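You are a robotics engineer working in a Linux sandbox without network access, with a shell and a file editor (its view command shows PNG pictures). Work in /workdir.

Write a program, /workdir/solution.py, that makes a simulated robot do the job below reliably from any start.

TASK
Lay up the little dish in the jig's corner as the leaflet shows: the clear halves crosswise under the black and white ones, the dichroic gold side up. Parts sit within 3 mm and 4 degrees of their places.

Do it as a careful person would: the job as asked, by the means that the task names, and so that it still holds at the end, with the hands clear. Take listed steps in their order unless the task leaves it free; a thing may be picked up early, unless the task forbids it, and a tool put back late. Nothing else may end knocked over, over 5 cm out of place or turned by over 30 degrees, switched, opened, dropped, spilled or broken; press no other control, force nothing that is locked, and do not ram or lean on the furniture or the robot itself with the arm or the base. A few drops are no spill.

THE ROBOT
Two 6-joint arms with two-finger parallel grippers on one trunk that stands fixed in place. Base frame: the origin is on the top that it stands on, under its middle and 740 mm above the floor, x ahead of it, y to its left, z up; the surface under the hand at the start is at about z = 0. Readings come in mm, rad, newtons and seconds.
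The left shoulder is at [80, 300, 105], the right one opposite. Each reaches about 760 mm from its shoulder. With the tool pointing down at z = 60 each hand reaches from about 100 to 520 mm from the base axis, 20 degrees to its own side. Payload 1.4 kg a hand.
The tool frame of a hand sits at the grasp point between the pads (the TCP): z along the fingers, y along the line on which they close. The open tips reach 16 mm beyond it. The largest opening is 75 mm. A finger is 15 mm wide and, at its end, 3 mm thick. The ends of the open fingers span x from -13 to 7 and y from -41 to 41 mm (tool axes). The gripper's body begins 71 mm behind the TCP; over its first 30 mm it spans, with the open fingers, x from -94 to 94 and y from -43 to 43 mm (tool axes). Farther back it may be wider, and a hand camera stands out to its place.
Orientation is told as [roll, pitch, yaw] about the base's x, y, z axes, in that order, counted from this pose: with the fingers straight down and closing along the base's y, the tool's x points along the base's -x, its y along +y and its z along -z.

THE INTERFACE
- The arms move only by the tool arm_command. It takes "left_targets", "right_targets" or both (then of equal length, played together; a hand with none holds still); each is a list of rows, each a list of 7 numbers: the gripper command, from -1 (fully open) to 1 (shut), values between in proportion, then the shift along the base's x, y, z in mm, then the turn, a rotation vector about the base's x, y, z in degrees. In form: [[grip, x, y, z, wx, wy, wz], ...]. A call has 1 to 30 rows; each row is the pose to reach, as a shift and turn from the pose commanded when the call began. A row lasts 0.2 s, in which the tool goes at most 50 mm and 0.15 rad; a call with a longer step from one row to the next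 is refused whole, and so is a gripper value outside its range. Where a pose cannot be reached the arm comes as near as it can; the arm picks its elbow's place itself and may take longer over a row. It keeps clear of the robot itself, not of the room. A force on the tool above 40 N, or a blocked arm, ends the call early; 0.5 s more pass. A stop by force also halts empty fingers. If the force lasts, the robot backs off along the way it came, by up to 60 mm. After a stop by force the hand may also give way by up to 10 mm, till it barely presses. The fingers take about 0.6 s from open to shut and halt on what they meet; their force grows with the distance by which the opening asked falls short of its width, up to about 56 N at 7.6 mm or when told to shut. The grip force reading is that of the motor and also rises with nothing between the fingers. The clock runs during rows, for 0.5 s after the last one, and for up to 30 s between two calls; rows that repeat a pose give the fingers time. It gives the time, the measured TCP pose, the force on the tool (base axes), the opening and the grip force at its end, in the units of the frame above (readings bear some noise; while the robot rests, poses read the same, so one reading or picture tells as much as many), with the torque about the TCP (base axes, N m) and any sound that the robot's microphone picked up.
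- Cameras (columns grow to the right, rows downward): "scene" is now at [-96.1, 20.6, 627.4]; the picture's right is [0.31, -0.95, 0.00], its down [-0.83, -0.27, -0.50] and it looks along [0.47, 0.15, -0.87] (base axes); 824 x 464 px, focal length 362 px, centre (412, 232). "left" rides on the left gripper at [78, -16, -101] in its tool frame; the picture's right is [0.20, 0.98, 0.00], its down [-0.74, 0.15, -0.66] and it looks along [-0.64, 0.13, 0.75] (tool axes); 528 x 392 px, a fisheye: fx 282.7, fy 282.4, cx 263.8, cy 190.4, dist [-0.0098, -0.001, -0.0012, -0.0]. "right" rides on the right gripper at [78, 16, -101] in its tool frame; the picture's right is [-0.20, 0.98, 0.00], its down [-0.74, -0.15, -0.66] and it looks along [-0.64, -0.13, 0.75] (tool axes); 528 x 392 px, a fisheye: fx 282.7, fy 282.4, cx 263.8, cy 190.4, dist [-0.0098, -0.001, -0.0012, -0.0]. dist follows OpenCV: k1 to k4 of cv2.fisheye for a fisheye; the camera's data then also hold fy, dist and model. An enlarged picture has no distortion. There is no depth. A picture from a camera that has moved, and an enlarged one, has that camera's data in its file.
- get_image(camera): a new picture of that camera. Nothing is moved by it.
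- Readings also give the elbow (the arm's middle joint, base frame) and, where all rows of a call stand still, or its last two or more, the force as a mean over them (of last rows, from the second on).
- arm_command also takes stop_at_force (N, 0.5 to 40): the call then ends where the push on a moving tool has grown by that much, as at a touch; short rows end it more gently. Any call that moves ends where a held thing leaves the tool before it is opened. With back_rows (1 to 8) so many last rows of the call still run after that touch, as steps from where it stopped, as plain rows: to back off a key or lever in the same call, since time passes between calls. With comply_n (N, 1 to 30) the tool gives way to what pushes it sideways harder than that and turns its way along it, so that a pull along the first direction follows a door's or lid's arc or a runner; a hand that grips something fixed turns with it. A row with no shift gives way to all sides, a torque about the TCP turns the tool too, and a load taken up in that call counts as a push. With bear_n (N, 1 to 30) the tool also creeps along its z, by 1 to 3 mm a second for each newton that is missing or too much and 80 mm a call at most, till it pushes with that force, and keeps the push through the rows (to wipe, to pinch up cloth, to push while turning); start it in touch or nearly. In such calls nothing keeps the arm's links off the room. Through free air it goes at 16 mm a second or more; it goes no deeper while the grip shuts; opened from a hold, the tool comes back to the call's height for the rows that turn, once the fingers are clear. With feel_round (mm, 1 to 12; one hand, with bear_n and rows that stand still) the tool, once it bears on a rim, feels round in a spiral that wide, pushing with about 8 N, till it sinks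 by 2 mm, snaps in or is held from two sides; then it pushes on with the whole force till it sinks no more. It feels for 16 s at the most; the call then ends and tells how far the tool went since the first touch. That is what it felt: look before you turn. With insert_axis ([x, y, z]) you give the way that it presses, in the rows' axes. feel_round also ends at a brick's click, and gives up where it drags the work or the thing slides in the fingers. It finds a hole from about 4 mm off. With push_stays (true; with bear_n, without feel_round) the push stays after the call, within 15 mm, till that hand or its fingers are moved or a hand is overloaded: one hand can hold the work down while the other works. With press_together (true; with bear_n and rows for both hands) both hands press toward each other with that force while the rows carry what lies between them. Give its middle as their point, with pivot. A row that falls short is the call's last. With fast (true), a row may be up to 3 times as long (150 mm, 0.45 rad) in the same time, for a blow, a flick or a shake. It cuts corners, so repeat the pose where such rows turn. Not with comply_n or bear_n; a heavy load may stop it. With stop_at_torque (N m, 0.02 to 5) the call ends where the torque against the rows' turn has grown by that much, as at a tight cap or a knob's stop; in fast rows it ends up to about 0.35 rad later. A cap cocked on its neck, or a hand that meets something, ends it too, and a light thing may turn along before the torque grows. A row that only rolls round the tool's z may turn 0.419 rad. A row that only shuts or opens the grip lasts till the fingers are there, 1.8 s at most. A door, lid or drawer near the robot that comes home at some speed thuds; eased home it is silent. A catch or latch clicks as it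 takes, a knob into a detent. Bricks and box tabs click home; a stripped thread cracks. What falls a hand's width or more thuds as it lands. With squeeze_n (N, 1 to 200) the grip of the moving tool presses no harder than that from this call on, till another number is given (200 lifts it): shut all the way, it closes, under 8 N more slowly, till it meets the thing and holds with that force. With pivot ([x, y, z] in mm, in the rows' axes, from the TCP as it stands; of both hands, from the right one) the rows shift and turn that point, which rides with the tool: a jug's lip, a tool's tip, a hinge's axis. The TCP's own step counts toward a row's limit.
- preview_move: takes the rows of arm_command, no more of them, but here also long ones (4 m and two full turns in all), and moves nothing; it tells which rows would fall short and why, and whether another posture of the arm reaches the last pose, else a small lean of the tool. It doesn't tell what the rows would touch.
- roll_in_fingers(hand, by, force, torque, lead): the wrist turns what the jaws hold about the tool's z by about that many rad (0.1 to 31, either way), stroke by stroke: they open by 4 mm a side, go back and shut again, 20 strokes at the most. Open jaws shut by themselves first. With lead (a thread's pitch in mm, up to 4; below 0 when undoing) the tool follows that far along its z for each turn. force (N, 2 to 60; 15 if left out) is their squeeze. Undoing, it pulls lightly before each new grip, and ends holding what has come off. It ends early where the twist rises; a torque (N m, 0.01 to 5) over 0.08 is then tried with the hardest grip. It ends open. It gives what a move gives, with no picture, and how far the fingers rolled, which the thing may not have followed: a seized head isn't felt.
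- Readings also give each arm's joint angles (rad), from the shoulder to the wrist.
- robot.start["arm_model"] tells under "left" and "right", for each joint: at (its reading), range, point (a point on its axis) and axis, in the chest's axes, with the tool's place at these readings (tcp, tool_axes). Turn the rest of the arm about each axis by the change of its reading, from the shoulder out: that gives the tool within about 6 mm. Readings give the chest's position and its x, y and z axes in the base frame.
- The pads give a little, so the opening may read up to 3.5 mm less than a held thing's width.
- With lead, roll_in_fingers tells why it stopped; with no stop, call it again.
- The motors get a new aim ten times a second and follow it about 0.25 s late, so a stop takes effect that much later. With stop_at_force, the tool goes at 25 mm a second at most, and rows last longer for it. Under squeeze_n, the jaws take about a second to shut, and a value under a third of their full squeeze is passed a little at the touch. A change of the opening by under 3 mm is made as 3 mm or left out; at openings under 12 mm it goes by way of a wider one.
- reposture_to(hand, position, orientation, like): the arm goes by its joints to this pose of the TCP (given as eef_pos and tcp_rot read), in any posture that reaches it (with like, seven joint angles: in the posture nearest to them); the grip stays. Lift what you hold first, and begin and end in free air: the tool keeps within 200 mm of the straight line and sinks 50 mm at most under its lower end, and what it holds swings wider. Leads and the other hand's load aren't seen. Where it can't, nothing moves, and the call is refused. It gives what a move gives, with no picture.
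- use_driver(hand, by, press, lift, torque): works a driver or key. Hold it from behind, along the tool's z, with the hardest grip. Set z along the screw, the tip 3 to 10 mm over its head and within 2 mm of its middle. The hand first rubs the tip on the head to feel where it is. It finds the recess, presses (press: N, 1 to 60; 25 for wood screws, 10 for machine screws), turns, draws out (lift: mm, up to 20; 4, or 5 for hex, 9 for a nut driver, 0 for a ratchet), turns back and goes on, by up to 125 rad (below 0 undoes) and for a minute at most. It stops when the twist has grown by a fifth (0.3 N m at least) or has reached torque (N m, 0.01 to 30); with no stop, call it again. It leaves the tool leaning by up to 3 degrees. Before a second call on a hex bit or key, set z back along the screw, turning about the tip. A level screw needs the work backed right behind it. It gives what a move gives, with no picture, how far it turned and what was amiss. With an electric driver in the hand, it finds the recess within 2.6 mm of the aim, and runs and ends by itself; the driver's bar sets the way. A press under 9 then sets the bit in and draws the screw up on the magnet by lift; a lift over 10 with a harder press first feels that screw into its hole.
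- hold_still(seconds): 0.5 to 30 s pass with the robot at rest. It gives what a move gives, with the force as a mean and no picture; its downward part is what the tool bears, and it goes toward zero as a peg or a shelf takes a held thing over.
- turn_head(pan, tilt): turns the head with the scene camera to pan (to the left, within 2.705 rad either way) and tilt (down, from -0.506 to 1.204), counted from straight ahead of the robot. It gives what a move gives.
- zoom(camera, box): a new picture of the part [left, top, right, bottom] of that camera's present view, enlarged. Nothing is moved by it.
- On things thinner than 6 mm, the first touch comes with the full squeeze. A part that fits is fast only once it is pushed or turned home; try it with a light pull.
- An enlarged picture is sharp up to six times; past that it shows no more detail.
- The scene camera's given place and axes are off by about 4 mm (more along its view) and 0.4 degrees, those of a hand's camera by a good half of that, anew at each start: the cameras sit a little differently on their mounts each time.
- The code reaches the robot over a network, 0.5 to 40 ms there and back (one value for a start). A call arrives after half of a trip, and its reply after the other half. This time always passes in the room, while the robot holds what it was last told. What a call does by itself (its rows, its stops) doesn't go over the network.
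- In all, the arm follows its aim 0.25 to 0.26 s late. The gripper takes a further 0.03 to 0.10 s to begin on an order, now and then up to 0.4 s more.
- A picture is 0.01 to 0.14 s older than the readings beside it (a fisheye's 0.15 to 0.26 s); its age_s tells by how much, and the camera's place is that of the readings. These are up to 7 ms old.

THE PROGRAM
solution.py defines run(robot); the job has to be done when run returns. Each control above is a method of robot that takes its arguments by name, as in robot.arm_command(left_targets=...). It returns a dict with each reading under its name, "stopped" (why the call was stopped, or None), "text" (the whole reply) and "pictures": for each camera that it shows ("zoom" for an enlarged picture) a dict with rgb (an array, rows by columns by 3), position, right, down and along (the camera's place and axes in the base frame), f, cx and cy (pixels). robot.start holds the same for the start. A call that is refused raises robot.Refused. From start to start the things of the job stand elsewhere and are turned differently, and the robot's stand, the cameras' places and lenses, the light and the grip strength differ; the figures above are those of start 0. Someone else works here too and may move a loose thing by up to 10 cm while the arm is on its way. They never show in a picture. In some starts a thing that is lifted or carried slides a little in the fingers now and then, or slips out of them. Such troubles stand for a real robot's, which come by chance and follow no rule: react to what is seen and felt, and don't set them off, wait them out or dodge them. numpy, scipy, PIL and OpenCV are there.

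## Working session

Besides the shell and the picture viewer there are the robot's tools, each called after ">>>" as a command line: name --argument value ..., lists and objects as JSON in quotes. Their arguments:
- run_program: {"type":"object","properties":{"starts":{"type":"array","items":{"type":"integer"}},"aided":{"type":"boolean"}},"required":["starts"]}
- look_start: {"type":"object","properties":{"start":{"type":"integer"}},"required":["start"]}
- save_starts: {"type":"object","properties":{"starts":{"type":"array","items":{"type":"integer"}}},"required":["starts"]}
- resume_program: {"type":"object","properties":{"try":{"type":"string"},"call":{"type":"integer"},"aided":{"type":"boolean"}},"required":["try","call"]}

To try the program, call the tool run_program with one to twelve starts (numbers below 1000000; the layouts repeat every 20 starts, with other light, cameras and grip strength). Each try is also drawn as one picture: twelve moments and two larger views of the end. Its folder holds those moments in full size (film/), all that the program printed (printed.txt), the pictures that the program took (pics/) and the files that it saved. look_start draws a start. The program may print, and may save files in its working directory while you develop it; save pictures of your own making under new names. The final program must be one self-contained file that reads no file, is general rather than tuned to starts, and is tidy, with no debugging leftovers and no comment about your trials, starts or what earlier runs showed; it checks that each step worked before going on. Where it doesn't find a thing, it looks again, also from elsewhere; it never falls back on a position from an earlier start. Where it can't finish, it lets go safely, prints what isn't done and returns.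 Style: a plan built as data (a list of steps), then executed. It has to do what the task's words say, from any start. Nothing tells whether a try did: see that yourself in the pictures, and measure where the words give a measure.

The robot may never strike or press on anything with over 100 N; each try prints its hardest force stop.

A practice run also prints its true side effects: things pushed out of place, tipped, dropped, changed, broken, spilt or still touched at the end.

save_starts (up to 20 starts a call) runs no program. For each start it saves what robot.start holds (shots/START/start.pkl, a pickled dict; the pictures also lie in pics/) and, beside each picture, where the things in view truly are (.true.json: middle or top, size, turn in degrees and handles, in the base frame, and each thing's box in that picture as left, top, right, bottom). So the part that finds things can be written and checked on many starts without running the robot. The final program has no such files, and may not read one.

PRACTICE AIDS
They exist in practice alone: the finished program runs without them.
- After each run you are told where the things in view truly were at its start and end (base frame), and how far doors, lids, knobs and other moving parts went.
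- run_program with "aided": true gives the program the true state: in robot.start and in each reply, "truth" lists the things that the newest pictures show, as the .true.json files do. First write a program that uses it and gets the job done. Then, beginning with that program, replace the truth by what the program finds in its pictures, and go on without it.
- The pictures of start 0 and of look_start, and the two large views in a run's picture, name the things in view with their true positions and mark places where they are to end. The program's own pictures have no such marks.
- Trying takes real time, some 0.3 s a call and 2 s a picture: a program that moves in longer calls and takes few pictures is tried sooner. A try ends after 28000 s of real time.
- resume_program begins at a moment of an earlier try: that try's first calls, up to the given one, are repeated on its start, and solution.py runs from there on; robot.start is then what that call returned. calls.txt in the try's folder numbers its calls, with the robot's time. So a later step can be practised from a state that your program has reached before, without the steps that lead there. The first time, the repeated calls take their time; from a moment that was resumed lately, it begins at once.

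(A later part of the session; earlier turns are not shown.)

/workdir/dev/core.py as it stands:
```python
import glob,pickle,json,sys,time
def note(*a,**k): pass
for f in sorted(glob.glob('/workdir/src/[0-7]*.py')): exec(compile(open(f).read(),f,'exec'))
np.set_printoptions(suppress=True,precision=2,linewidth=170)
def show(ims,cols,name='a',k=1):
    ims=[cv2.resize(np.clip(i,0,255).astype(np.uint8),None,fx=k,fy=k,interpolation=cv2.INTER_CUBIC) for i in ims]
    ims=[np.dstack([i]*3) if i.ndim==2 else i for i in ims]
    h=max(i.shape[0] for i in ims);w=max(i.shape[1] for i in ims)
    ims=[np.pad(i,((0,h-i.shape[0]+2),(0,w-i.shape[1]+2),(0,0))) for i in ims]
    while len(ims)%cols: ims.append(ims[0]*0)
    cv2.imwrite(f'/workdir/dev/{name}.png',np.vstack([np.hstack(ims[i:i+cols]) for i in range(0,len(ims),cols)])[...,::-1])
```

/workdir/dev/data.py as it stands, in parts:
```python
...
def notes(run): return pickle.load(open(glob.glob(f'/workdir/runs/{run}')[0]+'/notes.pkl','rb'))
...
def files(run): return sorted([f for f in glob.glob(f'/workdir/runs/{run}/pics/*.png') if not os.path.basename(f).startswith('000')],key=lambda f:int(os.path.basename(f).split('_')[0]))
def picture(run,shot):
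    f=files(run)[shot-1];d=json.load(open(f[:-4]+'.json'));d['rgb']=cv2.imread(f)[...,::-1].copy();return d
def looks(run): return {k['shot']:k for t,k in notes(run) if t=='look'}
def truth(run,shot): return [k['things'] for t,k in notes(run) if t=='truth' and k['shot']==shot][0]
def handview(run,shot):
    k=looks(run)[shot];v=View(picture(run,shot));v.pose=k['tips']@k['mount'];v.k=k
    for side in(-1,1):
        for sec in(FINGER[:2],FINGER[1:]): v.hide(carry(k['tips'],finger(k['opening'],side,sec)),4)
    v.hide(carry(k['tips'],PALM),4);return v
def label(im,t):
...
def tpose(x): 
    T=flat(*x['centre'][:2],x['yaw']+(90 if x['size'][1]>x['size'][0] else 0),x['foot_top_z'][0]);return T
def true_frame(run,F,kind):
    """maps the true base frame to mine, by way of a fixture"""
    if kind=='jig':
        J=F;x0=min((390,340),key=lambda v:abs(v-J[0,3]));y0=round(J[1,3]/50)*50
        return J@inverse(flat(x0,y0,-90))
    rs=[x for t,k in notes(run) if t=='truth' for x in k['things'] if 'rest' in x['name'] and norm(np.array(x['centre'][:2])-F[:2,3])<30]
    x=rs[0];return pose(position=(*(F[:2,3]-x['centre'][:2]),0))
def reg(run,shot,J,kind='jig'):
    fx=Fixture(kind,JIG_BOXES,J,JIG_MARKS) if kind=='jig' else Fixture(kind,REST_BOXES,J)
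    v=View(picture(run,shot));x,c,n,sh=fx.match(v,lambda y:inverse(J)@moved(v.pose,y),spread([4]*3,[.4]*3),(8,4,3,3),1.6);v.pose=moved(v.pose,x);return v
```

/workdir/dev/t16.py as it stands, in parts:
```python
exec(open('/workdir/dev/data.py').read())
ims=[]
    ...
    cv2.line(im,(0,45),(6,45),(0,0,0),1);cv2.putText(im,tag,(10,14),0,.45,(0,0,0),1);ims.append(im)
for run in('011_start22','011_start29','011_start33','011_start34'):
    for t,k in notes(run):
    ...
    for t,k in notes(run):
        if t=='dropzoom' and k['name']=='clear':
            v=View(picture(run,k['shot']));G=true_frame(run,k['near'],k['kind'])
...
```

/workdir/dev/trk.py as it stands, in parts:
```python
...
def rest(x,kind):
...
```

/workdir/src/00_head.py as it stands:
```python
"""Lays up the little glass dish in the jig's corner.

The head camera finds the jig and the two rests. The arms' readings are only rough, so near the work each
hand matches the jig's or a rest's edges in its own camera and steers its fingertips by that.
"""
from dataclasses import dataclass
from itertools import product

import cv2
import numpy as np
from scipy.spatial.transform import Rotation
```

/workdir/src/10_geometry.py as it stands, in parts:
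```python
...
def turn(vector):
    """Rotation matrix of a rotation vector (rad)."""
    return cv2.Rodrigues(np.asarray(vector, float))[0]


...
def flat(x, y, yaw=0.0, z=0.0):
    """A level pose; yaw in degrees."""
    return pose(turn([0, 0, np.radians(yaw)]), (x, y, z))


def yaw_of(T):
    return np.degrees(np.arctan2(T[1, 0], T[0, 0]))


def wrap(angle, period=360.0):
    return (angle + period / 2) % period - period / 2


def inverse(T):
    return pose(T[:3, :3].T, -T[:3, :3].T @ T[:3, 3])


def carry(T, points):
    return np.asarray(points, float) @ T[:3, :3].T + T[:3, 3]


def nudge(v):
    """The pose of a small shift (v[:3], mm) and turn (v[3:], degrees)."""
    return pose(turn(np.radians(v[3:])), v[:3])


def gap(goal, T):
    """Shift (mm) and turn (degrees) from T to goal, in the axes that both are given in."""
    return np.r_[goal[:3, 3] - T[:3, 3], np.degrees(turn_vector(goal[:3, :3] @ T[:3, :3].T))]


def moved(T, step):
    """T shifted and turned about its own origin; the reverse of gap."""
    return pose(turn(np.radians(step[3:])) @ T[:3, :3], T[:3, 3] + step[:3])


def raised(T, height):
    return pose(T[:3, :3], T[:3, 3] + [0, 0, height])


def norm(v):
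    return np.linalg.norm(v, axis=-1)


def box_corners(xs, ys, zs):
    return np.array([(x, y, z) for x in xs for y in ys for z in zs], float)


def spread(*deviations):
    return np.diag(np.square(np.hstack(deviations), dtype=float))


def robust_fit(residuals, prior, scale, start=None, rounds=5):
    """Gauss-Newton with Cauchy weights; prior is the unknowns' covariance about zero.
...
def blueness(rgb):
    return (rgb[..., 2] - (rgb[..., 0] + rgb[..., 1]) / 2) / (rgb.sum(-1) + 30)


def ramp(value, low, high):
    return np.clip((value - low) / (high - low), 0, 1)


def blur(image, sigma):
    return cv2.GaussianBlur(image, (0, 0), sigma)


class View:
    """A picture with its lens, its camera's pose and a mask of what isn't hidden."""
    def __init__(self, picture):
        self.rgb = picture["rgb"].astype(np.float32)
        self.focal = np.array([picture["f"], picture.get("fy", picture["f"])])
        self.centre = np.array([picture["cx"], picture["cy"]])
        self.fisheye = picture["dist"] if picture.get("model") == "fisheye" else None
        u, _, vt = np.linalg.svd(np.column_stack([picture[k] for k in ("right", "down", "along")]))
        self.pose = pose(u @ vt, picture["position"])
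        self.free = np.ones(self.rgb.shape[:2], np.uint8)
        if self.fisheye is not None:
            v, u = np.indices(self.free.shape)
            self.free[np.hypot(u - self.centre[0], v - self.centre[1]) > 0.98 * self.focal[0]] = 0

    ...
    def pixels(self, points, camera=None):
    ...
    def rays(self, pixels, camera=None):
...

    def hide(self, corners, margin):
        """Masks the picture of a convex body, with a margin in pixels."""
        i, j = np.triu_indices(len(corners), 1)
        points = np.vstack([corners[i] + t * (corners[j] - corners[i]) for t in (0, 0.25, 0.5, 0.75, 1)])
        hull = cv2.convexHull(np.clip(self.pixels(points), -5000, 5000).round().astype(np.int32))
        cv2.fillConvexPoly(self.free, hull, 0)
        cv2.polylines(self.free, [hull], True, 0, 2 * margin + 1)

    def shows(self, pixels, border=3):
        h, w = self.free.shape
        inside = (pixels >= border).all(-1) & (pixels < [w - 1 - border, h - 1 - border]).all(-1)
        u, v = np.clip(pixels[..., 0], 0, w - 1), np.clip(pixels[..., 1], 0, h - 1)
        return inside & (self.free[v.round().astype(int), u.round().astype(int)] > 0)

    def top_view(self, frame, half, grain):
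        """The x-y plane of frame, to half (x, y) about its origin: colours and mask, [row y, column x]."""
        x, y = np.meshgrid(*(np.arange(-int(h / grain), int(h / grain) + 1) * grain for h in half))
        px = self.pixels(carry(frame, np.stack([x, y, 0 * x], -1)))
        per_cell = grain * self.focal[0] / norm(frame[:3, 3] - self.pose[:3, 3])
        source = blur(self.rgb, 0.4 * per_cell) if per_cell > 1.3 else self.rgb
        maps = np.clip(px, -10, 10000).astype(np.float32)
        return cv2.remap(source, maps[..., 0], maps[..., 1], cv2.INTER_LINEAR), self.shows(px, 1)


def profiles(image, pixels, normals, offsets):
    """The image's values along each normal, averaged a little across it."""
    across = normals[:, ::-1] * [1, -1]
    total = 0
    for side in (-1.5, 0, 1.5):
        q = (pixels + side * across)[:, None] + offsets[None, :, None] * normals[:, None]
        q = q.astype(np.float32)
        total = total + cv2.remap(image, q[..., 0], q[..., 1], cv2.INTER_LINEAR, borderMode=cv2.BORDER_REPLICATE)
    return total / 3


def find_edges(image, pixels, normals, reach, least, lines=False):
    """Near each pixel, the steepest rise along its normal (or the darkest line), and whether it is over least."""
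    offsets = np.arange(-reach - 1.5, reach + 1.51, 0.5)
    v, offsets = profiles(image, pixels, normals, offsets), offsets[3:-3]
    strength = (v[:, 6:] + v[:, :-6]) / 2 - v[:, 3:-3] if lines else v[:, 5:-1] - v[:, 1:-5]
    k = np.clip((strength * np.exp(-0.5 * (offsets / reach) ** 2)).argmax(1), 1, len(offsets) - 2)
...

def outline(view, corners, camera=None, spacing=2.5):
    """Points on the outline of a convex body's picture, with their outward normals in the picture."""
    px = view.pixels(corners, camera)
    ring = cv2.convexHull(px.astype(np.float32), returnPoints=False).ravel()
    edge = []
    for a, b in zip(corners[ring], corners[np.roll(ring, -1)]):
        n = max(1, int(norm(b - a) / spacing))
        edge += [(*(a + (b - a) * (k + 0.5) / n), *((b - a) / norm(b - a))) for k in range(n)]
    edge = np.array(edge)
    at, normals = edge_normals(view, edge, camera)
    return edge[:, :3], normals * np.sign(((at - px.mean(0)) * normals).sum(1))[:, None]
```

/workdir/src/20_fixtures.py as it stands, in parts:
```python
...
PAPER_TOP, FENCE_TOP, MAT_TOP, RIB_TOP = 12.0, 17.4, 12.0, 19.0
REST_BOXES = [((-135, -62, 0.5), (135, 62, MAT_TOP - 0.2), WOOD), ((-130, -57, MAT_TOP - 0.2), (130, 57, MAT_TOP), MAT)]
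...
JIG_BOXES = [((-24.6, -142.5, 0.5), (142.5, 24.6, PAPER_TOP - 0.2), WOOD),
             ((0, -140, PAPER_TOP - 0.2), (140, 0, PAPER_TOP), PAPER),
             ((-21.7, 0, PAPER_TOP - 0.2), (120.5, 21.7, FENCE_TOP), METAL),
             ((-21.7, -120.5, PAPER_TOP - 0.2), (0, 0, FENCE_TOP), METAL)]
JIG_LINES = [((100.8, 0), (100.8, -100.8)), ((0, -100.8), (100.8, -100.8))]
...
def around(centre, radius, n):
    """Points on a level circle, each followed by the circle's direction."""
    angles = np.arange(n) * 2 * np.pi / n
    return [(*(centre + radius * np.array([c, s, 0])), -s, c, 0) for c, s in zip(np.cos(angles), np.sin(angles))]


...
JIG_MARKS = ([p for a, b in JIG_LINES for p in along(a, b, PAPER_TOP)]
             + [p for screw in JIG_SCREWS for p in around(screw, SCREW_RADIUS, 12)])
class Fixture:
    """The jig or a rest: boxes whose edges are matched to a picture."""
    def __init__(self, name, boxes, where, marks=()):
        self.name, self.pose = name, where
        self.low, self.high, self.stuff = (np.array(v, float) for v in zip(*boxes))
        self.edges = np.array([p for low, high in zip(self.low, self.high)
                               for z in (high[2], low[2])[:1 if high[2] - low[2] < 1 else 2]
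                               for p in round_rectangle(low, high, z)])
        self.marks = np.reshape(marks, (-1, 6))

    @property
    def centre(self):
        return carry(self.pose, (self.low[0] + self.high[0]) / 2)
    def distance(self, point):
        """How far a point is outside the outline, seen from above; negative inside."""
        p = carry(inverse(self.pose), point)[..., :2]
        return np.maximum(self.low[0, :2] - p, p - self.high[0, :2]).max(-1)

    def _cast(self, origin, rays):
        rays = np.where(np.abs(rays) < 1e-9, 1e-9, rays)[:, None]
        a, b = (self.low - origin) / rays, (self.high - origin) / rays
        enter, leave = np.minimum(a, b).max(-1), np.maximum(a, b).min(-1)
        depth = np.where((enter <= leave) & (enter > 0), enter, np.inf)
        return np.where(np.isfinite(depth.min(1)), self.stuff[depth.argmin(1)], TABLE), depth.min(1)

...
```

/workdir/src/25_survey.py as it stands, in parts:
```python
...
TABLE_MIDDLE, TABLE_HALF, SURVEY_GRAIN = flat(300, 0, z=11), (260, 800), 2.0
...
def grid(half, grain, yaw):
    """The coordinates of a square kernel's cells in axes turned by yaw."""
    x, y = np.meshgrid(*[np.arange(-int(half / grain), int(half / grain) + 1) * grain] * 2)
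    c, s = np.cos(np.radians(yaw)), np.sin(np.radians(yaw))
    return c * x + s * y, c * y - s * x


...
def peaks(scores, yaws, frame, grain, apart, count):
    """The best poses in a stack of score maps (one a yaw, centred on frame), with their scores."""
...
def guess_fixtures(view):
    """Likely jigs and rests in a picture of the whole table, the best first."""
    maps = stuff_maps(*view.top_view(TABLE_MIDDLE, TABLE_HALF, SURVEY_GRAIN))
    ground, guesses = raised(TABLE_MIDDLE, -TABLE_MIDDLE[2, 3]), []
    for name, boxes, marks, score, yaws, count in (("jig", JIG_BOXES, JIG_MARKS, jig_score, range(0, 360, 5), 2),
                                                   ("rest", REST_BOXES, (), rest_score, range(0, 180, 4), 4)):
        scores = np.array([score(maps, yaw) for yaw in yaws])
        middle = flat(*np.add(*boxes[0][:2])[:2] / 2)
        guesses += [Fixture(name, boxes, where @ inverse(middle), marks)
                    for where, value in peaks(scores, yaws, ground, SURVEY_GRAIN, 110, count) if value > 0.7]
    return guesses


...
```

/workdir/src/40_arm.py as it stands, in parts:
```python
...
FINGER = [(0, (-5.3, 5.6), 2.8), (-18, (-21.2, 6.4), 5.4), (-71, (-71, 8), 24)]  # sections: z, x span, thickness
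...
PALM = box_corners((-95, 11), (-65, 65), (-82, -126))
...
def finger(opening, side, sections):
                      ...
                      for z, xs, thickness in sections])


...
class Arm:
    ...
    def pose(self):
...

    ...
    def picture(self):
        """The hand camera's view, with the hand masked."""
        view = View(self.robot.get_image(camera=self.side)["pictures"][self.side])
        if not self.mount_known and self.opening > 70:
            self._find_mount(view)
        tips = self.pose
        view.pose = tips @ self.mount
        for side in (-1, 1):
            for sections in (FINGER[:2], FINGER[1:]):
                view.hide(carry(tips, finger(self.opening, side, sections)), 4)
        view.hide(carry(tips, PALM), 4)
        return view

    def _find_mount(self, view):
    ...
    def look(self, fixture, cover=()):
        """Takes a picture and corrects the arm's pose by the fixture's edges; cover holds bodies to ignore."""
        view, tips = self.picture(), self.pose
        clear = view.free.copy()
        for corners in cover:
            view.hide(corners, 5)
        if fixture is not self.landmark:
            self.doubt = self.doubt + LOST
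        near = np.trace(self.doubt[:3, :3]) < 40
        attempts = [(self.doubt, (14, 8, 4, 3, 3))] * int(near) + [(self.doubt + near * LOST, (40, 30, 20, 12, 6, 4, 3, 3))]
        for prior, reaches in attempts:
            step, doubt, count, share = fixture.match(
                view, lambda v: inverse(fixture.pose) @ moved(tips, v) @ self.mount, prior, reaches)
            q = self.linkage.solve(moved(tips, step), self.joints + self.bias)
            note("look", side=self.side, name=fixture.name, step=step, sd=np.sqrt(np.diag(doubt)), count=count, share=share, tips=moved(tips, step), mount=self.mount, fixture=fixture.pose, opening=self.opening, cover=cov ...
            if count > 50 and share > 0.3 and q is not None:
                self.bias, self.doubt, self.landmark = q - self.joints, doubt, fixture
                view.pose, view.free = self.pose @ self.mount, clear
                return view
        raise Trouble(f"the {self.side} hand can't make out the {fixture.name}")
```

View /workdir/dev/a.png

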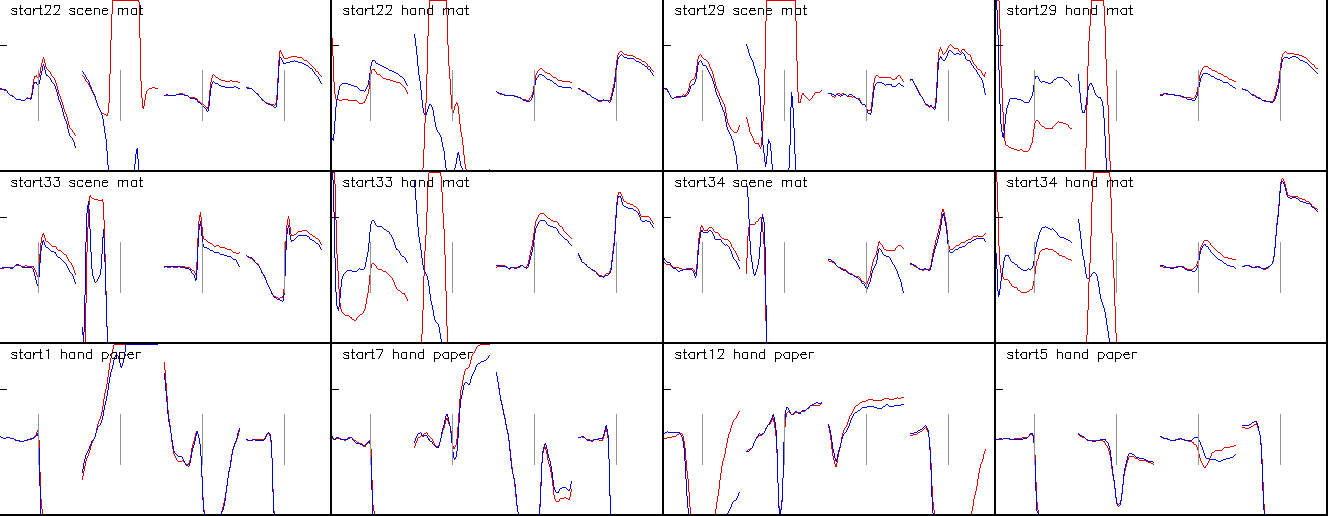

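```bash
cd /workdir && python3 - <<'EOF'
import re
p='src/10_geometry.py';s=open(p).read()
s=s.replace('''    def top_view(self, frame, half, grain):
        """The x-y plane of frame, to half (x, y) about its origin: colours and mask, [row y, column x]."""
        x, y = np.meshgrid(*(np.arange(-int(h / grain), int(h / grain) + 1) * grain for h in half))
        px = self.pixels(carry(frame, np.stack([x, y, 0 * x], -1)))
        per_cell = grain * self.focal[0] / norm(frame[:3, 3] - self.pose[:3, 3])
        source = blur(self.rgb, 0.4 * per_cell) if per_cell > 1.3 else self.rgb
        maps = np.clip(px, -10, 10000).astype(np.float32)
        return cv2.remap(source, maps[..., 0], maps[..., 1], cv2.INTER_LINEAR), self.shows(px, 1)


def profiles(image, pixels, normals, offsets):
    """The image's values along each normal, averaged a little across it."""
    across = normals[:, ::-1] * [1, -1]
    total = 0
    for side in (-1.5, 0, 1.5):
        q = (pixels + side * across)[:, None] + offsets[None, :, None] * normals[:, None]
        q = q.astype(np.float32)
        total = total + cv2.remap(image, q[..., 0], q[..., 1], cv2.INTER_LINEAR, borderMode=cv2.BORDER_REPLICATE)
    return total / 3


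def find_edges(image, pixels, normals, reach, least, lines=False):
    """Near each pixel, the steepest rise along its normal (or the darkest line), and whether it is over least."""
    offsets = np.arange(-reach - 1.5, reach + 1.51, 0.5)
    v, offsets = profiles(image, pixels, normals, offsets), offsets[3:-3]
''','''    def scale(self, point):
        """Pixels to the millimetre at a point."""
        return self.focal[0] / norm(point - self.pose[:3, 3])

    def on_level(self, rays, z):
        """Where rays from the camera reach the height z."""
        return self.pose[:3, 3] + rays * (z - self.pose[2, 3]) / np.minimum(rays[..., 2:], -1e-3)

    def top_view(self, image, frame, half, grain):
        """The x-y plane of frame, to half (x, y) about its origin: the image and its mask, [row y, column x]."""
        x, y = np.meshgrid(*(np.arange(-int(h / grain), int(h / grain) + 1) * grain for h in half))
        px, per_cell = self.pixels(carry(frame, np.stack([x, y, 0 * x], -1))), grain * self.scale(frame[:3, 3])
        return sample(blur(image, 0.4 * per_cell) if per_cell > 1.3 else image, px), self.shows(px, 1)


def sample(image, pixels):
    q = np.clip(pixels, -10, 10000).astype(np.float32)
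    return cv2.remap(image, q[..., 0], q[..., 1], cv2.INTER_LINEAR, borderMode=cv2.BORDER_REPLICATE)


def profiles(image, pixels, normals, offsets, span=1.5):
    """The image's values along each normal, averaged over span pixels to either side."""
    lines, across = pixels[:, None] + offsets[:, None] * normals[:, None], normals[:, None, ::-1] * [1, -1]
    return np.mean([sample(image, lines + side * across) for side in np.linspace(-span, span, int(span / 0.75) + 1)], 0)


def find_edges(image, pixels, normals, reach, least, span=1.5, lines=False):
    """Near each pixel, the steepest rise along its normal (or the darkest line), and whether it is over least."""
    offsets = np.arange(-reach - 1.5, reach + 1.51, 0.5)
    v, offsets = profiles(image, pixels, normals, offsets, span), offsets[3:-3]
''')
s=s.replace('''    def hide(self, corners, margin):
        """Masks the picture of a convex body, with a margin in pixels."""
        i, j = np.triu_indices(len(corners), 1)
        points = np.vstack([corners[i] + t * (corners[j] - corners[i]) for t in (0, 0.25, 0.5, 0.75, 1)])
        hull = cv2.convexHull(np.clip(self.pixels(points), -5000, 5000).round().astype(np.int32))
        cv2.fillConvexPoly(self.free, hull, 0)
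        cv2.polylines(self.free, [hull], True, 0, 2 * margin + 1)
''','''    def covered(self, bodies, margin):
        """The mask of convex bodies, each given by its corners, with a margin in pixels."""
        mask = np.zeros(self.free.shape, np.uint8)
        for corners in bodies:
            i, j = np.triu_indices(len(corners), 1)
            points = np.vstack([corners[i] + t * (corners[j] - corners[i]) for t in (0, 0.25, 0.5, 0.75, 1)])
            hull = cv2.convexHull(np.clip(self.pixels(points), -5000, 5000).round().astype(np.int32))
            cv2.fillConvexPoly(mask, hull, 1)
            cv2.polylines(mask, [hull], True, 1, 2 * margin + 1)
        return mask > 0

    def without(self, mask):
        view = copy(self)
        view.free = self.free & ~mask
        return view
''')
s=s.replace("self.free = np.ones(self.rgb.shape[:2], np.uint8)","self.free = np.ones(self.rgb.shape[:2], bool)").replace("0.98 * self.focal[0]] = 0","0.98 * self.focal[0]] = False")
s=s.replace("return inside & (self.free[v.round().astype(int), u.round().astype(int)] > 0)","return inside & self.free[v.round().astype(int), u.round().astype(int)]")
s=s.replace("[-1, 1]\n\n\n\ndef outline","[-1, 1]\n\n\ndef outline")
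open(p,'w').write(s)
p='src/00_head.py';s=open(p).read();s=s.replace("from dataclasses","from copy import copy\nfrom dataclasses");open(p,'w').write(s)
p='src/25_survey.py';s=open(p).read();s=s.replace("view.top_view(TABLE_MIDDLE","view.top_view(view.rgb, TABLE_MIDDLE");open(p,'w').write(s)
p='src/40_arm.py';s=open(p).read()
s=s.replace('''        for side in (-1, 1):
            for sections in (FINGER[:2], FINGER[1:]):
                view.hide(carry(tips, finger(self.opening, side, sections)), 4)
        view.hide(carry(tips, PALM), 4)
        return view
''','''        parts = [PALM] + [finger(self.opening, side, part) for side in (-1, 1) for part in (FINGER[:2], FINGER[1:])]
        return view.without(view.covered([carry(tips, part) for part in parts], 4))
''')
s=s.replace('''        clear = view.free.copy()
        for corners in cover:
            view.hide(corners, 5)
''','''        bare = view.without(view.covered(cover, 5))
''').replace("                view, lambda v: inverse(fixture.pose) @ moved(tips","                bare, lambda v: inverse(fixture.pose) @ moved(tips").replace("view.pose, view.free = self.pose @ self.mount, clear","view.pose = self.pose @ self.mount")
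open(p,'w').write(s)
p='dev/data.py';s=open(p).read()
s=s.replace('''    for side in(-1,1):
        for sec in(FINGER[:2],FINGER[1:]): v.hide(carry(k['tips'],finger(k['opening'],side,sec)),4)
    v.hide(carry(k['tips'],PALM),4);return v''','''    parts=[PALM]+[finger(k['opening'],side,sec) for side in(-1,1) for sec in(FINGER[:2],FINGER[1:])]
    return v.without(v.covered([carry(k['tips'],p) for p in parts],4))''')
open(p,'w').write(s)
p='src/20_fixtures.py';s=open(p).read()
s=s.replace('''        self.marks = np.reshape(marks, (-1, 6))
''','''        self.marks = np.reshape(marks, (-1, 6))
        # Blocks that bear the pieces (pose and size). Till the pieces show where the ribs are, one stands for all.
        self.ribs = [(flat(0, 0, z=MAT_TOP), (260, 114, RIB_TOP - MAT_TOP))] if name == "rest" else []
''')
s=s.replace('''    def _cast(self''','''    def blocks(self):
        """All its boxes, each as the pose of the underside's middle and a size."""
        boxes = [(flat(*(low + high)[:2] / 2, z=low[2]), high - low) for low, high in zip(self.low, self.high)]
        return [(self.pose @ where, size) for where, size in boxes + self.ribs]

    def _cast(self''')
open(p,'w').write(s)
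EOF
cat > src/50_pieces.py <<'EOF'
# ---------------------------------------------------------------- the pieces and how they look

NEUTRAL = np.array([1.30, 1.116, 0.69], np.float32)  # grey, in units of the blue table's colour
SLOPES = np.array(sorted(product(np.linspace(-0.5, 0.5, 41), repeat=2), key=lambda s: np.hypot(*s)))


def slab(size, grow=0.0):
    """The corners of a box that stands on its frame's x-y plane."""
    x, y = size[0] / 2 + grow, size[1] / 2 + grow
    return box_corners((-x, x), (-y, y), (0, size[2]))


def footprint(length, width, spacing=5.0):
    """Points that cover a rectangle."""
    return box_corners(*(np.linspace(-v / 2, v / 2, int(v / spacing) + 2) for v in (length, width)), (0,))


def tilt_of(T):
    return np.degrees(np.arccos(min(1.0, abs(T[2, 2]))))


def level_of(T, points):
    """The heights of a pose's x-y plane at points."""
    return T[2, 3] - (points[..., :2] - T[:2, 3]) @ T[:2, 2] / T[2, 2]


def height_map(blocks, points):
    """The height of the uppermost block at each point; the table is at zero."""
    heights = np.zeros(points.shape[:-1])
    for where, size in blocks:
        top = level_of(where, points) + size[2]
        local = carry(inverse(where), np.concatenate([points[..., :2], top[..., None]], -1))
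        heights = np.maximum(heights, top * (np.abs(local[..., :2]) < np.array(size[:2]) / 2).all(-1))
    return heights


@dataclass(frozen=True)
class Kind:
    """A sort of piece. Its frame has the origin in the middle of the underside and x along its length."""
    name: str
    size: tuple
    stuff: str

    @property
    def is_half(self):
        return self.size[0] > 75

    @property
    def is_round(self):
        return self.stuff == "turquoise"

    @property
    def period(self):
        """After how many degrees of turn it looks the same."""
        return 15 if self.is_round else 90 if self.size[0] == self.size[1] else 180

    @property
    def shape(self):
        """The corners of the part whose outline shows best."""
        radius, thickness = self.size[0] / 2, self.size[2]
        if self.is_round:
            return np.array([p[:3] for a in np.linspace(-1.2, 1.2, 7)
                             for p in around((0, 0, thickness / 2 * (1 + np.sin(a))), radius * np.cos(a), 16)])
        heights = {"black": (0, 1), "clear": (0.5,)}.get(self.stuff, (1,))
        return box_corners((-radius, radius), (-self.size[1] / 2, self.size[1] / 2), np.multiply(heights, thickness))

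    def settled(self, blocks, x, y, yaw):
        """The pose in which it comes to rest on the blocks."""
        points = footprint(2, 2) if self.is_round else footprint(self.size[0] - 4, self.size[1] - 4)
        slopes = SLOPES[:1] if self.is_round else SLOPES
        heights = (height_map(blocks, carry(flat(x, y, yaw), points)) - slopes @ points[:, :2].T).max(1).round(1)
        along_x, along_y = np.arctan(slopes[heights.argmin()])
        return flat(x, y, yaw, heights.min()) @ pose(turn([along_y, -along_x, 0]))


class Sight:
    """What a view shows of one kind of piece: an image that rises inward across the piece's outline."""

    def __init__(self, view, kind, fixtures, others=(), blank=None):
        self.kind = kind
        table = blueness(blur(view.rgb, 2)) > 0.07
        light = np.median(view.rgb[table], 0) * NEUTRAL if table.sum() > 200 else view.rgb.mean()
        r, g, b = np.moveaxis(blur(view.rgb, 0.6) / light, 2, 0)
        grey, pale, gold, green = (r + g + b) / 3, np.minimum(r, b), (g - b) / (g + 0.15), (g - r) / (g + 0.15)
        # The image, its rise at the outline, half the way (mm) that the rise takes, and where the stuff may be.
        self.image, self.rise, self.way, self.stuff = {
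            "clear": (np.log(r + 0.05), 0.035, 1.0, grey > 0),
            "black": (-np.log(grey + 0.05), 0.2, 2.5, grey < 0.56),
            "white": (np.log(pale + 0.05), 0.13, 2.5, (pale > 0.9) & (r < 1.1 * b)),
            "gold": (gold, 0.25, 1.5, gold > 0.38),
            "turquoise": (green, 0.2, 2.5, green > 0.26)}[kind.stuff]
        self.span = 5.0 if kind.is_half else 1.0
        self.ground = table | view.covered([carry(f.pose, box_corners(*zip(f.low[0], f.high[0]))) for f in fixtures], 5)
        self.view = view.without(self._clutter(view, fixtures, others, blank)) if kind.stuff == "clear" else view

    def _clutter(self, view, fixtures, others, blank):
        """Clear glass is faint: masks all other edges. The jig's drawn lines are taken out by a view of it empty."""
        jig = fixtures[0]
        scale = view.scale(min((f.centre for f in fixtures), key=lambda c: norm(c - view.pose[:3, 3])))
        mask = (np.hypot(*np.gradient(blur(self.image, 0.4 * scale))) * scale > 0.17).astype(np.uint8)
        mask = cv2.dilate(mask, np.ones((2 * int(scale) + 1,) * 2, np.uint8))
        for f in fixtures:
            edges = f.edges if blank else np.vstack([f.edges, f.marks])
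            ends = np.stack([view.pixels(carry(f.pose, edges[:, :3] + k * edges[:, 3:])) for k in (-1.5, 1.5)], 1)
            cv2.polylines(mask, list(np.clip(ends, -5000, 5000).round().astype(np.int32)), False, 1, int(3.5 * scale))
        if blank:
            spots = view.on_level(view.rays(np.dstack(np.indices(mask.shape)[::-1])), PAPER_TOP)
            on_lines = np.abs((carry(inverse(jig.pose), spots) * [1, -1, 0]).max(2) - JIG_LINES[0][0][0]) < 4
            lines = np.log(blur(blank.rgb[..., 0], 0.6) + 5)
            self.image = self.image - on_lines * sample(lines - blur(lines, 4 * scale), blank.pixels(spots))
        return (mask > 0) | view.covered(others, 4)

    def guesses(self, frame, radius, yaws, count):
        """Poses in the x-y plane of frame, within radius, whose sides have the most rises near them."""
        size, grain = self.kind.size, 0.7
        half = radius + np.hypot(*size[:2]) / 2 + 6
        layers = [self.view.top_view(v.astype(np.float32), frame, (half, half), grain) for v in (self.image, self.stuff)]
        layers, n = np.dstack([layers[0][0], layers[0][1], layers[1][0]]).astype(np.float32), len(layers[0][0])
        cells, way, slack = [int(round(v / grain)) for v in size[:2]], int(round(self.way / grain)), 3 if size[1] > 15 else 1
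        scores = []
        for yaw in yaws:
            M = cv2.getRotationMatrix2D((n // 2, n // 2), yaw, 1)
            image, seen, stuff = cv2.split(cv2.warpAffine(layers, M, (n, n)))
            total = 0
            for axis, (depth, length) in enumerate((cells, cells[::-1])):
                a, free = (image, seen) if axis == 0 else (image.T, seen.T)
                a = cv2.blur(a, (1, int(2.4 * self.span / grain)))
                free = cv2.blur(np.minimum(np.roll(free, way, 1), np.roll(free, -way, 1)), (1, int(2 * self.span / grain)))
                rise = np.roll(a, -way, 1) - np.roll(a, way, 1)
                for sign in (-1, 1):
                    votes = cv2.dilate(ramp(sign * rise, self.rise / 2, self.rise) * (free > 0.8), np.ones((1, 2 * slack + 1)))
                    votes = cv2.blur(2 * votes - np.maximum(votes, cv2.erode(free, np.ones((1, 3)))), (1, length))
                    votes = np.roll(votes, sign * (depth // 2), 1) * length / (2 * sum(cells))
                    total = total + (votes if axis == 0 else votes.T)
            total = blur(total, slack) - 2 * ramp(cv2.blur((1 - stuff) * seen, tuple(cells)), 0.4, 0.9)
            scores.append(cv2.warpAffine(total, M, (n, n), flags=cv2.WARP_INVERSE_MAP | cv2.INTER_LINEAR))
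        outside = np.hypot(*grid(half, grain, 0)) > radius
        return [T for T, score in peaks(np.array(scores) - 9 * outside, yaws, frame, grain, 8, count) if score > -0.15]

    def _outline(self, T):
        points, normals = outline(self.view, carry(T, self.kind.shape), spacing=2.5 if self.kind.is_half else 1.0)
        return points, self.view.pixels(points), -normals, self.view.scale(T[:3, 3])

    def fit(self, T, prior, reaches=(6, 4, 2.5, 1.5)):
        """The pose near T whose outline lies on the picture's edges; prior is the doubt about T in its own axes."""
        x = np.zeros(6)
        for reach in reaches:
            points, px, inward, scale = self._outline(T @ nudge(x))
            points = carry(inverse(T @ nudge(x)), points)
            found, ok = find_edges(self.image, px, inward, reach * scale, 0.4 * self.rise / self.way, self.span * scale)
            ok &= self.view.shows(found)
            x = robust_fit(lambda v: ((self.view.pixels(carry(T @ nudge(v), points)) - found) * inward).sum(1)[ok],
                           prior, reach * scale / 6, x, 3)[0]
        return T @ nudge(x)

    def votes(self, T):
        """The shares of the outline that speak for and against a piece at T; the rest is hidden."""
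        _, px, inward, scale = self._outline(T)
        offsets = np.array([-0.7, 0, 0.7])
        inner, outer = (profiles(self.image, px, inward, (offsets + k * self.way) * scale, self.span * scale) for k in (1, -1))
        seen = np.all([self.view.shows(px + k * self.way * scale * inward) for k in (-1, 0, 1)], 0)
        votes = ramp((inner - outer).max(1), self.rise / 2, self.rise)
        within = self.view.pixels(carry(raised(T, 0.8 * self.kind.size[2]), 0.65 * footprint(*self.kind.size[:2], 3)))
        within = within[self.view.shows(within)]
        ring = px[seen] - 8 * scale * inward[seen]
        for mask, spots in ((self.stuff, within), (self.ground, ring)):
            if len(spots) and sample(mask.astype(np.float32), spots[None]).mean() < 0.45:
                return 0.0, 1.0
        return (votes * seen).mean(), ((1 - votes) * seen).mean()

    def find(self, blocks, near, radius, turns, count=4):
        """The resting poses within radius and turns (degrees) of near, with their scores, the best first."""
        kind, found = self.kind, []
        yaws = [0] if kind.is_round else np.arange(-min(turns, kind.period / 2), min(turns, kind.period / 2) + 1, 3.0)
        middle = kind.shape[:, 2].mean()
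        starts = []
        for guess in self.guesses(flat(*near[:2, 3], yaw_of(near), near[2, 3] + middle), radius, yaws, count):
            ray = guess[:3, 3] - self.view.pose[:3, 3]
            for z in range(27, -1, -3):
                T = kind.settled(blocks, *self.view.on_level(ray, z + middle)[:2], yaw_of(guess))
                if abs(T[2, 3] - z) <= 2.5:
                    T[:2, 3] = self.view.on_level(ray, T[2, 3] + middle)[:2]
                    if all(norm(gap(T, other)) > 2.5 for other in starts):
                        starts.append(T)
        for T in starts:
            lean = 0.3 + min(tilt_of(T), 4)
            T = self.fit(T, spread(5, 5, lean / 2, lean, lean, 0.01 if kind.is_round else 6))
            found.append((np.subtract(*self.votes(T)) + 0.002 * T[2, 3] - 0.005 * tilt_of(T), T))
        return sorted(found, key=lambda f: -f[0])


CLEAR, BLACK, WHITE = (Kind(stuff + " half", (100, 50, 3), stuff) for stuff in ("clear", "black", "white"))
BROAD, SLIM = Kind("broad bar", (42, 12, 3), "gold"), Kind("slim bar", (42, 6, 3), "gold")
OBLONG, SQUARE = Kind("oblong", (27, 21, 3), "gold"), Kind("square", (14, 14, 3), "gold")
PEBBLE = Kind("pebble", (16, 16, 9), "turquoise")
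EOF
cat >> dev/data.py <<'EOF'
KINDS={'clear':CLEAR,'black':BLACK,'white':WHITE,'broad':BROAD,'slim':SLIM,'oblong':OBLONG,'square':SQUARE,'pebble':PEBBLE}
def kind_of(name): return next((v for k,v in KINDS.items() if k in name and 'rest' not in name),None)
def fixtures(run):
    F=[]
    for t,k in notes(run):
        if t=='fixture' and k['count']>80 and k['share']>.2:
            if k['name']=='jig': F.append(Fixture('jig',JIG_BOXES,flat(*k['at'],k['yaw'])@flat(-58.95,58.95),JIG_MARKS))
            else: F.append(Fixture('rest',REST_BOXES,flat(*k['at'],k['yaw'])))
    return F
def err(T,U,kind):
    return np.r_[T[:3,3]-U[:3,3],0 if kind.is_round else wrap(yaw_of(T)-yaw_of(U),kind.period),tilt_of(T)]
EOF
cat > dev/t17.py <<'EOF'
exec(open('/workdir/dev/data.py').read())
# first views of the rests: every kind, wide search
for run in [os.path.basename(d) for d in sorted(glob.glob('runs/011_*'))][:int(sys.argv[1])]:
    F=fixtures(run);blocks=[b for f in F for b in f.blocks()];t0=time.time()
    for t,k in notes(run):
        if t!='first' or k['name']!='rest': continue
        v=View(picture(run,k['shot']));R=k['fixture'];G=true_frame(run,R,'rest');out=[]
        for nm,kind in KINDS.items():
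            got=Sight(v,kind,F).find(blocks,raised(R,19),130,90)
            tr=[G@tpose(x) for x in truth(run,k['shot']) if kind_of(x['name']) is kind and norm(np.array(x['centre'][:2])-R[:2,3])<130]
            s='';used=[]
            for U in tr:
                m=[(sc,T) for sc,T in got if norm(T[:2,3]-U[:2,3])<12]
                s+=f' {m[0][0]:.2f}{err(m[0][1],U,kind)[:4].round(1)}' if m else ' MISSED'
            fp=[sc for sc,T in got if all(norm(T[:2,3]-U[:2,3])>=12 for U in tr)]
            if tr or (fp and fp[0]>0): out.append(nm+s+(f' fp={fp[0]:.2f}' if fp and fp[0]>0 else ''))
        print(run,' | '.join(out).replace('  ',' '))
    print(round(time.time()-t0,1),'s')
EOF
python3 dev/t17.py 2
```

```text
011_start22 clear fp=0.07 | white 1.04[-2.  0.9 0.  0.2] fp=0.56 | broad 1.04[-1.  0.8 0.  0. ] fp=0.11 | slim 1.04[-1.2 1.2 0.  0.4] fp=0.19 | oblong 1.04[-1.3 1.1 0.  0.6] | square 1.04[-0.6 0.5 0.  0.3] fp=0.54 | pebble 1.04[-1.6 0.6 0.  0. ] 1.04[-0.8 1.  0.  0. ]
011_start22 clear 0.82[-1.  0.2 -0. -0.1] 0.81[-1.7 0.8 -0.  0.1] fp=0.52 | black 1.04[-2.8 1.8 -0.  0.1] fp=0.46
11.7 s
011_start26 clear 0.81[-0.  2.3 0. -0.1] 0.84[-0.3 1.3 0. -0.3] fp=0.53 | black 1.04[-2.8 0.3 -0. -0.3] | white fp=0.01 | slim fp=0.01 | oblong fp=0.01
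011_start26 clear fp=0.15 | black fp=0.04 | white 1.04[-0.9 -1.  0.  0.1] fp=0.57 | broad 1.04[0.4 0.5 0. 0.3] fp=0.17 | slim 1.04[-1.  0.6 0.  0.1] fp=0.20 | oblong 1.03[ 0.3 0.2 0. -0.8] | square 1.04[-1.3 0.2 0.  0.4] fp=0.56 | pebble 1.04[-2.3 1.1 -0.  0. ] 1.04[-2.1 0.4 -0.  0. ]
10.2 s
```

```bash
cd /workdir && python3 - <<'EOF'
p='src/50_pieces.py';s=open(p).read()
s=s.replace('''    def settled(self''','''    def ribs_under(self, T):
        """The ribs that bear it where it was laid out on a rest."""
        spots, size = ((-30, 30), (8, 30)) if self.is_half else ((0,), np.maximum(np.subtract(self.size[:2], 2), 6))
        return [(flat(*T[:2, 3], yaw_of(T), MAT_TOP) @ flat(x, 0), (*size, RIB_TOP - MAT_TOP)) for x in spots]

    def settled(self''')
open(p,'w').write(s)
EOF
cat >> dev/data.py <<'EOF'
@functools.lru_cache(None)
def world(run):
    F=fixtures(run);things=[x for t,k in notes(run) if t=='truth' for x in k['things']]
    for f in F[1:]:
        G=true_frame(run,f.pose,'rest');seen={}
        for x in things:
            kd=kind_of(x['name'])
            if kd and x['foot_top_z'][0]==19 and x['tilt']==0 and f.distance(np.array(x['centre']))<0:
                same=seen.setdefault(kd,[])
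                if len(same)<(2 if kd in(CLEAR,PEBBLE) else 1) and all(norm(T[:2,3]-(G@tpose(x))[:2,3])>40 for T in same): same.append(G@tpose(x))
        f.ribs=[(inverse(f.pose)@w,s) for kd,Ts in seen.items() for T in Ts for w,s in kd.ribs_under(T)]
    return F
def blank_of(run):
    k=[k for t,k in notes(run) if t=='first' and k['name']=='jig']
    return reg(run,k[0]['shot'] if k else 4,world(run)[0].pose)
def truth_pose(x,G):
    kd=kind_of(x['name']);T=G@tpose(x);T[2,3]=sum(x['foot_top_z'])/2-kd.size[2]/2;return T
EOF
cat > dev/t18.py <<'EOF'
exec(open('/workdir/dev/data.py').read())
for run in('011_start26','011_start29','011_start34'):
    F=world(run);bl=blank_of(run);blocks=[b for f in F for b in f.blocks()];prev=[]
    for t,k in notes(run):
        if t=='dropped': at=k['at']
        if t!='dropzoom': continue
        v=View(picture(run,k['shot']));G=true_frame(run,k['near'],k['kind']);kind=KINDS[k['name']]
        tr=sorted([x for x in truth(run,k['shot']) if kind_of(x['name']) is kind and all(norm(np.array(x['centre'][:2])-T[:2,3])>8 for kk,T in prev if kk is kind)],key=lambda x:norm(np.array(x['centre'][:2])-at[:2]))
        if not tr: print('gone',k['name']);continue
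        x=tr[0];U=truth_pose(x,G)
        S=Sight(v,kind,F,[carry(T,slab(kk.size)) for kk,T in prev if kk is not CLEAR],bl)
        got=S.find(blocks+[(T,kk.size) for kk,T in prev],flat(*at[:2],0,14),110,90)
        got=[g for g in got if all(norm(gap(g[1],T)[:2])>8 or abs(wrap(yaw_of(g[1])-yaw_of(T),180))>8 for kk,T in prev if kk is kind)]
        print(run[4:],k['shot'],k['name'],'z',U[2,3],'tilt',x['tilt'],*[f"| {np.round(S.votes(T),2)} {err(T,U,kind).round(0)}" for sc,T in got[:2]])
        m=[T for sc,T in got if norm(T[:2,3]-U[:2,3])<8];prev.append((kind,m[0] if m else U))
EOF
python3 dev/t18.py
```

```text
start26 19 clear z 16.0 tilt 4 | [0.84 0.  ] [-0. -0. -0.  0.  4.] | [0.54 0.25] [  8. -31.  -4.  -3.   0.]
start26 29 clear z 17.5 tilt 7 | [0.79 0.01] [-1. -1.  1.  0.  5.] | [0.61 0.18] [ 1. -9. -0.  1.  6.]
start26 39 black z 22.0 tilt 5 | [1. 0.] [ 0. -0. -1. -0.  5.] | [1. 0.] [ 1.  0. -1. -0.  5.]
start26 48 white z 12.0 tilt 0 | [1. 0.] [-1. -1.  0.  1.  0.] | [1. 0.] [-1. -1.  0.  1.  0.]
start26 56 broad z 0.0 tilt 0
start26 64 slim z 0.0 tilt 0 | [1. 0.] [-0. -1.  0.  0.  0.] | [0.75 0.25] [ 8.  1. -0.  0.  0.]
start26 74 oblong z 15.0 tilt 0 | [0.95 0.05] [-0. -1.  0.  1.  0.] | [0.5 0.5] [ -6.  -4.   0. -45.   0.]
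start26 83 square z 12.0 tilt 180 | [0.58 0.42] [ 64. -52.   6.  44.   0.] | [0.53 0.47] [ 69. -38.   6. -17.   0.]Traceback (most recent call last):
  File "/workdir/dev/t18.py", line 8, in <module>
    tr=sorted([x for x in truth(run,k['shot']) if kind_of(x['name']) is kind and all(norm(np.array(x['centre'][:2])-T[:2,3])>8 for kk,T in prev if kk is kind)],key=lambda x:norm(np.array(x['centre'][:2])-at[:2]))
                          ~~~~~^^^^^^^^^^^^^^^
  File "<string>", line 10, in truth
IndexError: list index out of range
```

```bash
cd /workdir && sed -i "s/return \[k\['things'\] for t,k in notes(run) if t=='truth' and k\['shot'\]==shot\]\[0\]/return ([k['things'] for t,k in notes(run) if t=='truth' and k['shot']==shot]+[[]])[0]/" dev/data.py && sed -i "s/for run in('011_start26','011_start29','011_start34'):/for run in sys.argv[1:]:/" dev/t18.py && python3 dev/t18.py 011_start29 011_start34; python3 - <<'EOF'
exec(open('/workdir/dev/data.py').read())
run='011_start26';print([x for x in truth(run,56) if 'broad' in x['name']],[k['at'] for t,k in notes(run) if t=='dropped'][4])
show([picture(run,56)['rgb'],picture(run,83)['rgb']],2,k=.8)
EOF
```

```text
start29 18 clear z 22.0 tilt 0 | [0.38 0.04] [ 5.  1. -4.  4.  8.] | [0.27 0.07] [ 8. 25. -3. 51.  0.]
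start29 26 clear z 17.5 tilt 13 | [0.72 0.01] [-1.  1. -1. -2. 15.] | [0.59 0.11] [ 5.  1. -1.  4. 10.]
start29 37 black z 19.0 tilt 0
start29 49 white z 12.0 tilt 0 | [1. 0.] [-1. -2.  0. -1.  0.] | [1. 0.] [-0. -2.  0. -0.  0.]
start29 58 broad z 15.0 tilt 0 | [1. 0.] [ 0. -2. -0. -0.  0.] | [0.7 0.3] [ 6. -2. -0.  0.  0.]
start29 68 slim z 12.0 tilt 0 | [1. 0.] [1. 0. 0. 0. 0.] | [0.75 0.25] [-6.  3.  0.  0.  0.]
start29 77 oblong z 0.0 tilt 0 | [1. 0.] [-0. -2.  0. -0.  0.] | [0.76 0.24] [ -2.  -3.   0. -14.   0.]
start29 87 square z 12.0 tilt 0 | [1. 0.] [ 2. -0.  0. -0.  0.] | [0.54 0.46] [ 45. 109.  -9.   2.   0.]
start29 95 pebble z 0.0 tilt 0 | [1. 0.] [-1. -3.  0.  0.  0.]
start29 104 pebble z 0.0 tilt 0 | [1. 0.] [1. 1. 0. 0. 0.]
start34 18 clear z 15.0 tilt 3 | [0.96 0.  ] [-1.  1.  0.  1.  4.] | [0.62 0.01] [  2. -12.  -3.  -1.   0.]
start34 26 clear z 21.5 tilt 1 | [0.59 0.01] [ 2.  0. -3. -2.  2.] | [0.64 0.08] [ 30. -93.  -4. -14.   5.]
start34 35 black z 12.5 tilt 30 | [0.6 0.4] [-11.  -7.   9.   0.   0.] | [0.59 0.41] [-12.  -7.   9.   1.   1.]
start34 44 white z 0.0 tilt 0 | [1. 0.] [-0.  1.  0.  0.  0.] | [0.66 0.34] [8. 4. 0. 0. 0.]
start34 53 broad z 0.0 tilt 0 | [1. 0.] [1. 0. 0. 0. 0.] | [0.69 0.31] [ 3. -6.  0.  0.  0.]
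start34 61 square z 12.0 tilt 180
start34 69 pebble z 12.0 tilt 0 | [1. 0.] [-2. -1.  0.  0.  0.]
[{'name': 'broad dichroic bar', 'centre': [332.0, -57.0, 2.0], 'size': [42.0, 12.0, 3.0], 'yaw': -14.0, 'tilt': 0, 'foot_top_z': [0.0, 3.0]}] [333.62 -89.81   0.  ]
```

View /workdir/dev/a.png

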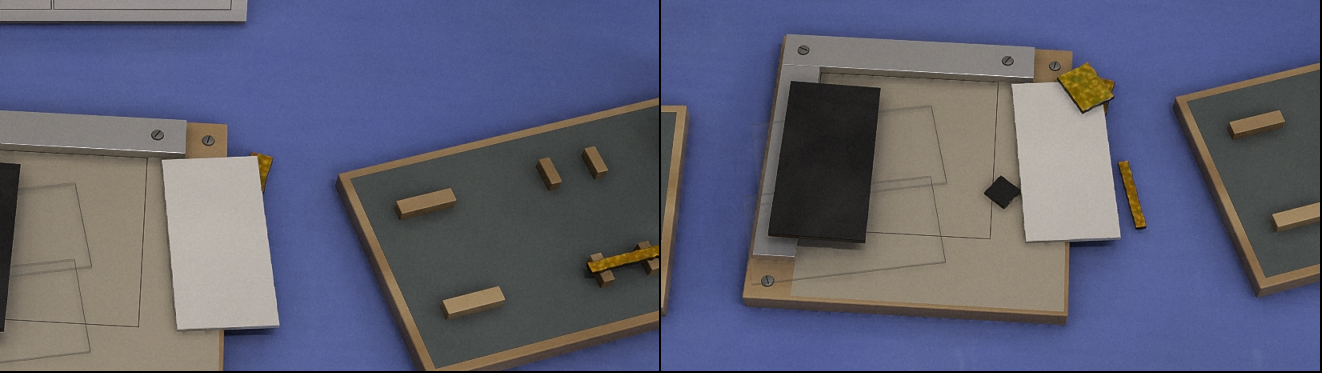

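```bash
cd /workdir && python3 - <<'EOF'
exec(open('/workdir/dev/data.py').read())
show([picture('011_start29',18)['rgb']*1.3,picture('011_start29',37)['rgb']*1.3,picture('011_start34',35)['rgb']*1.3,picture('011_start26',104)['rgb']*1.3 if len(files('011_start26'))>103 else picture('011_start29',87)['rgb']],2,k=.8)
EOF
```

```text
(no output)
```

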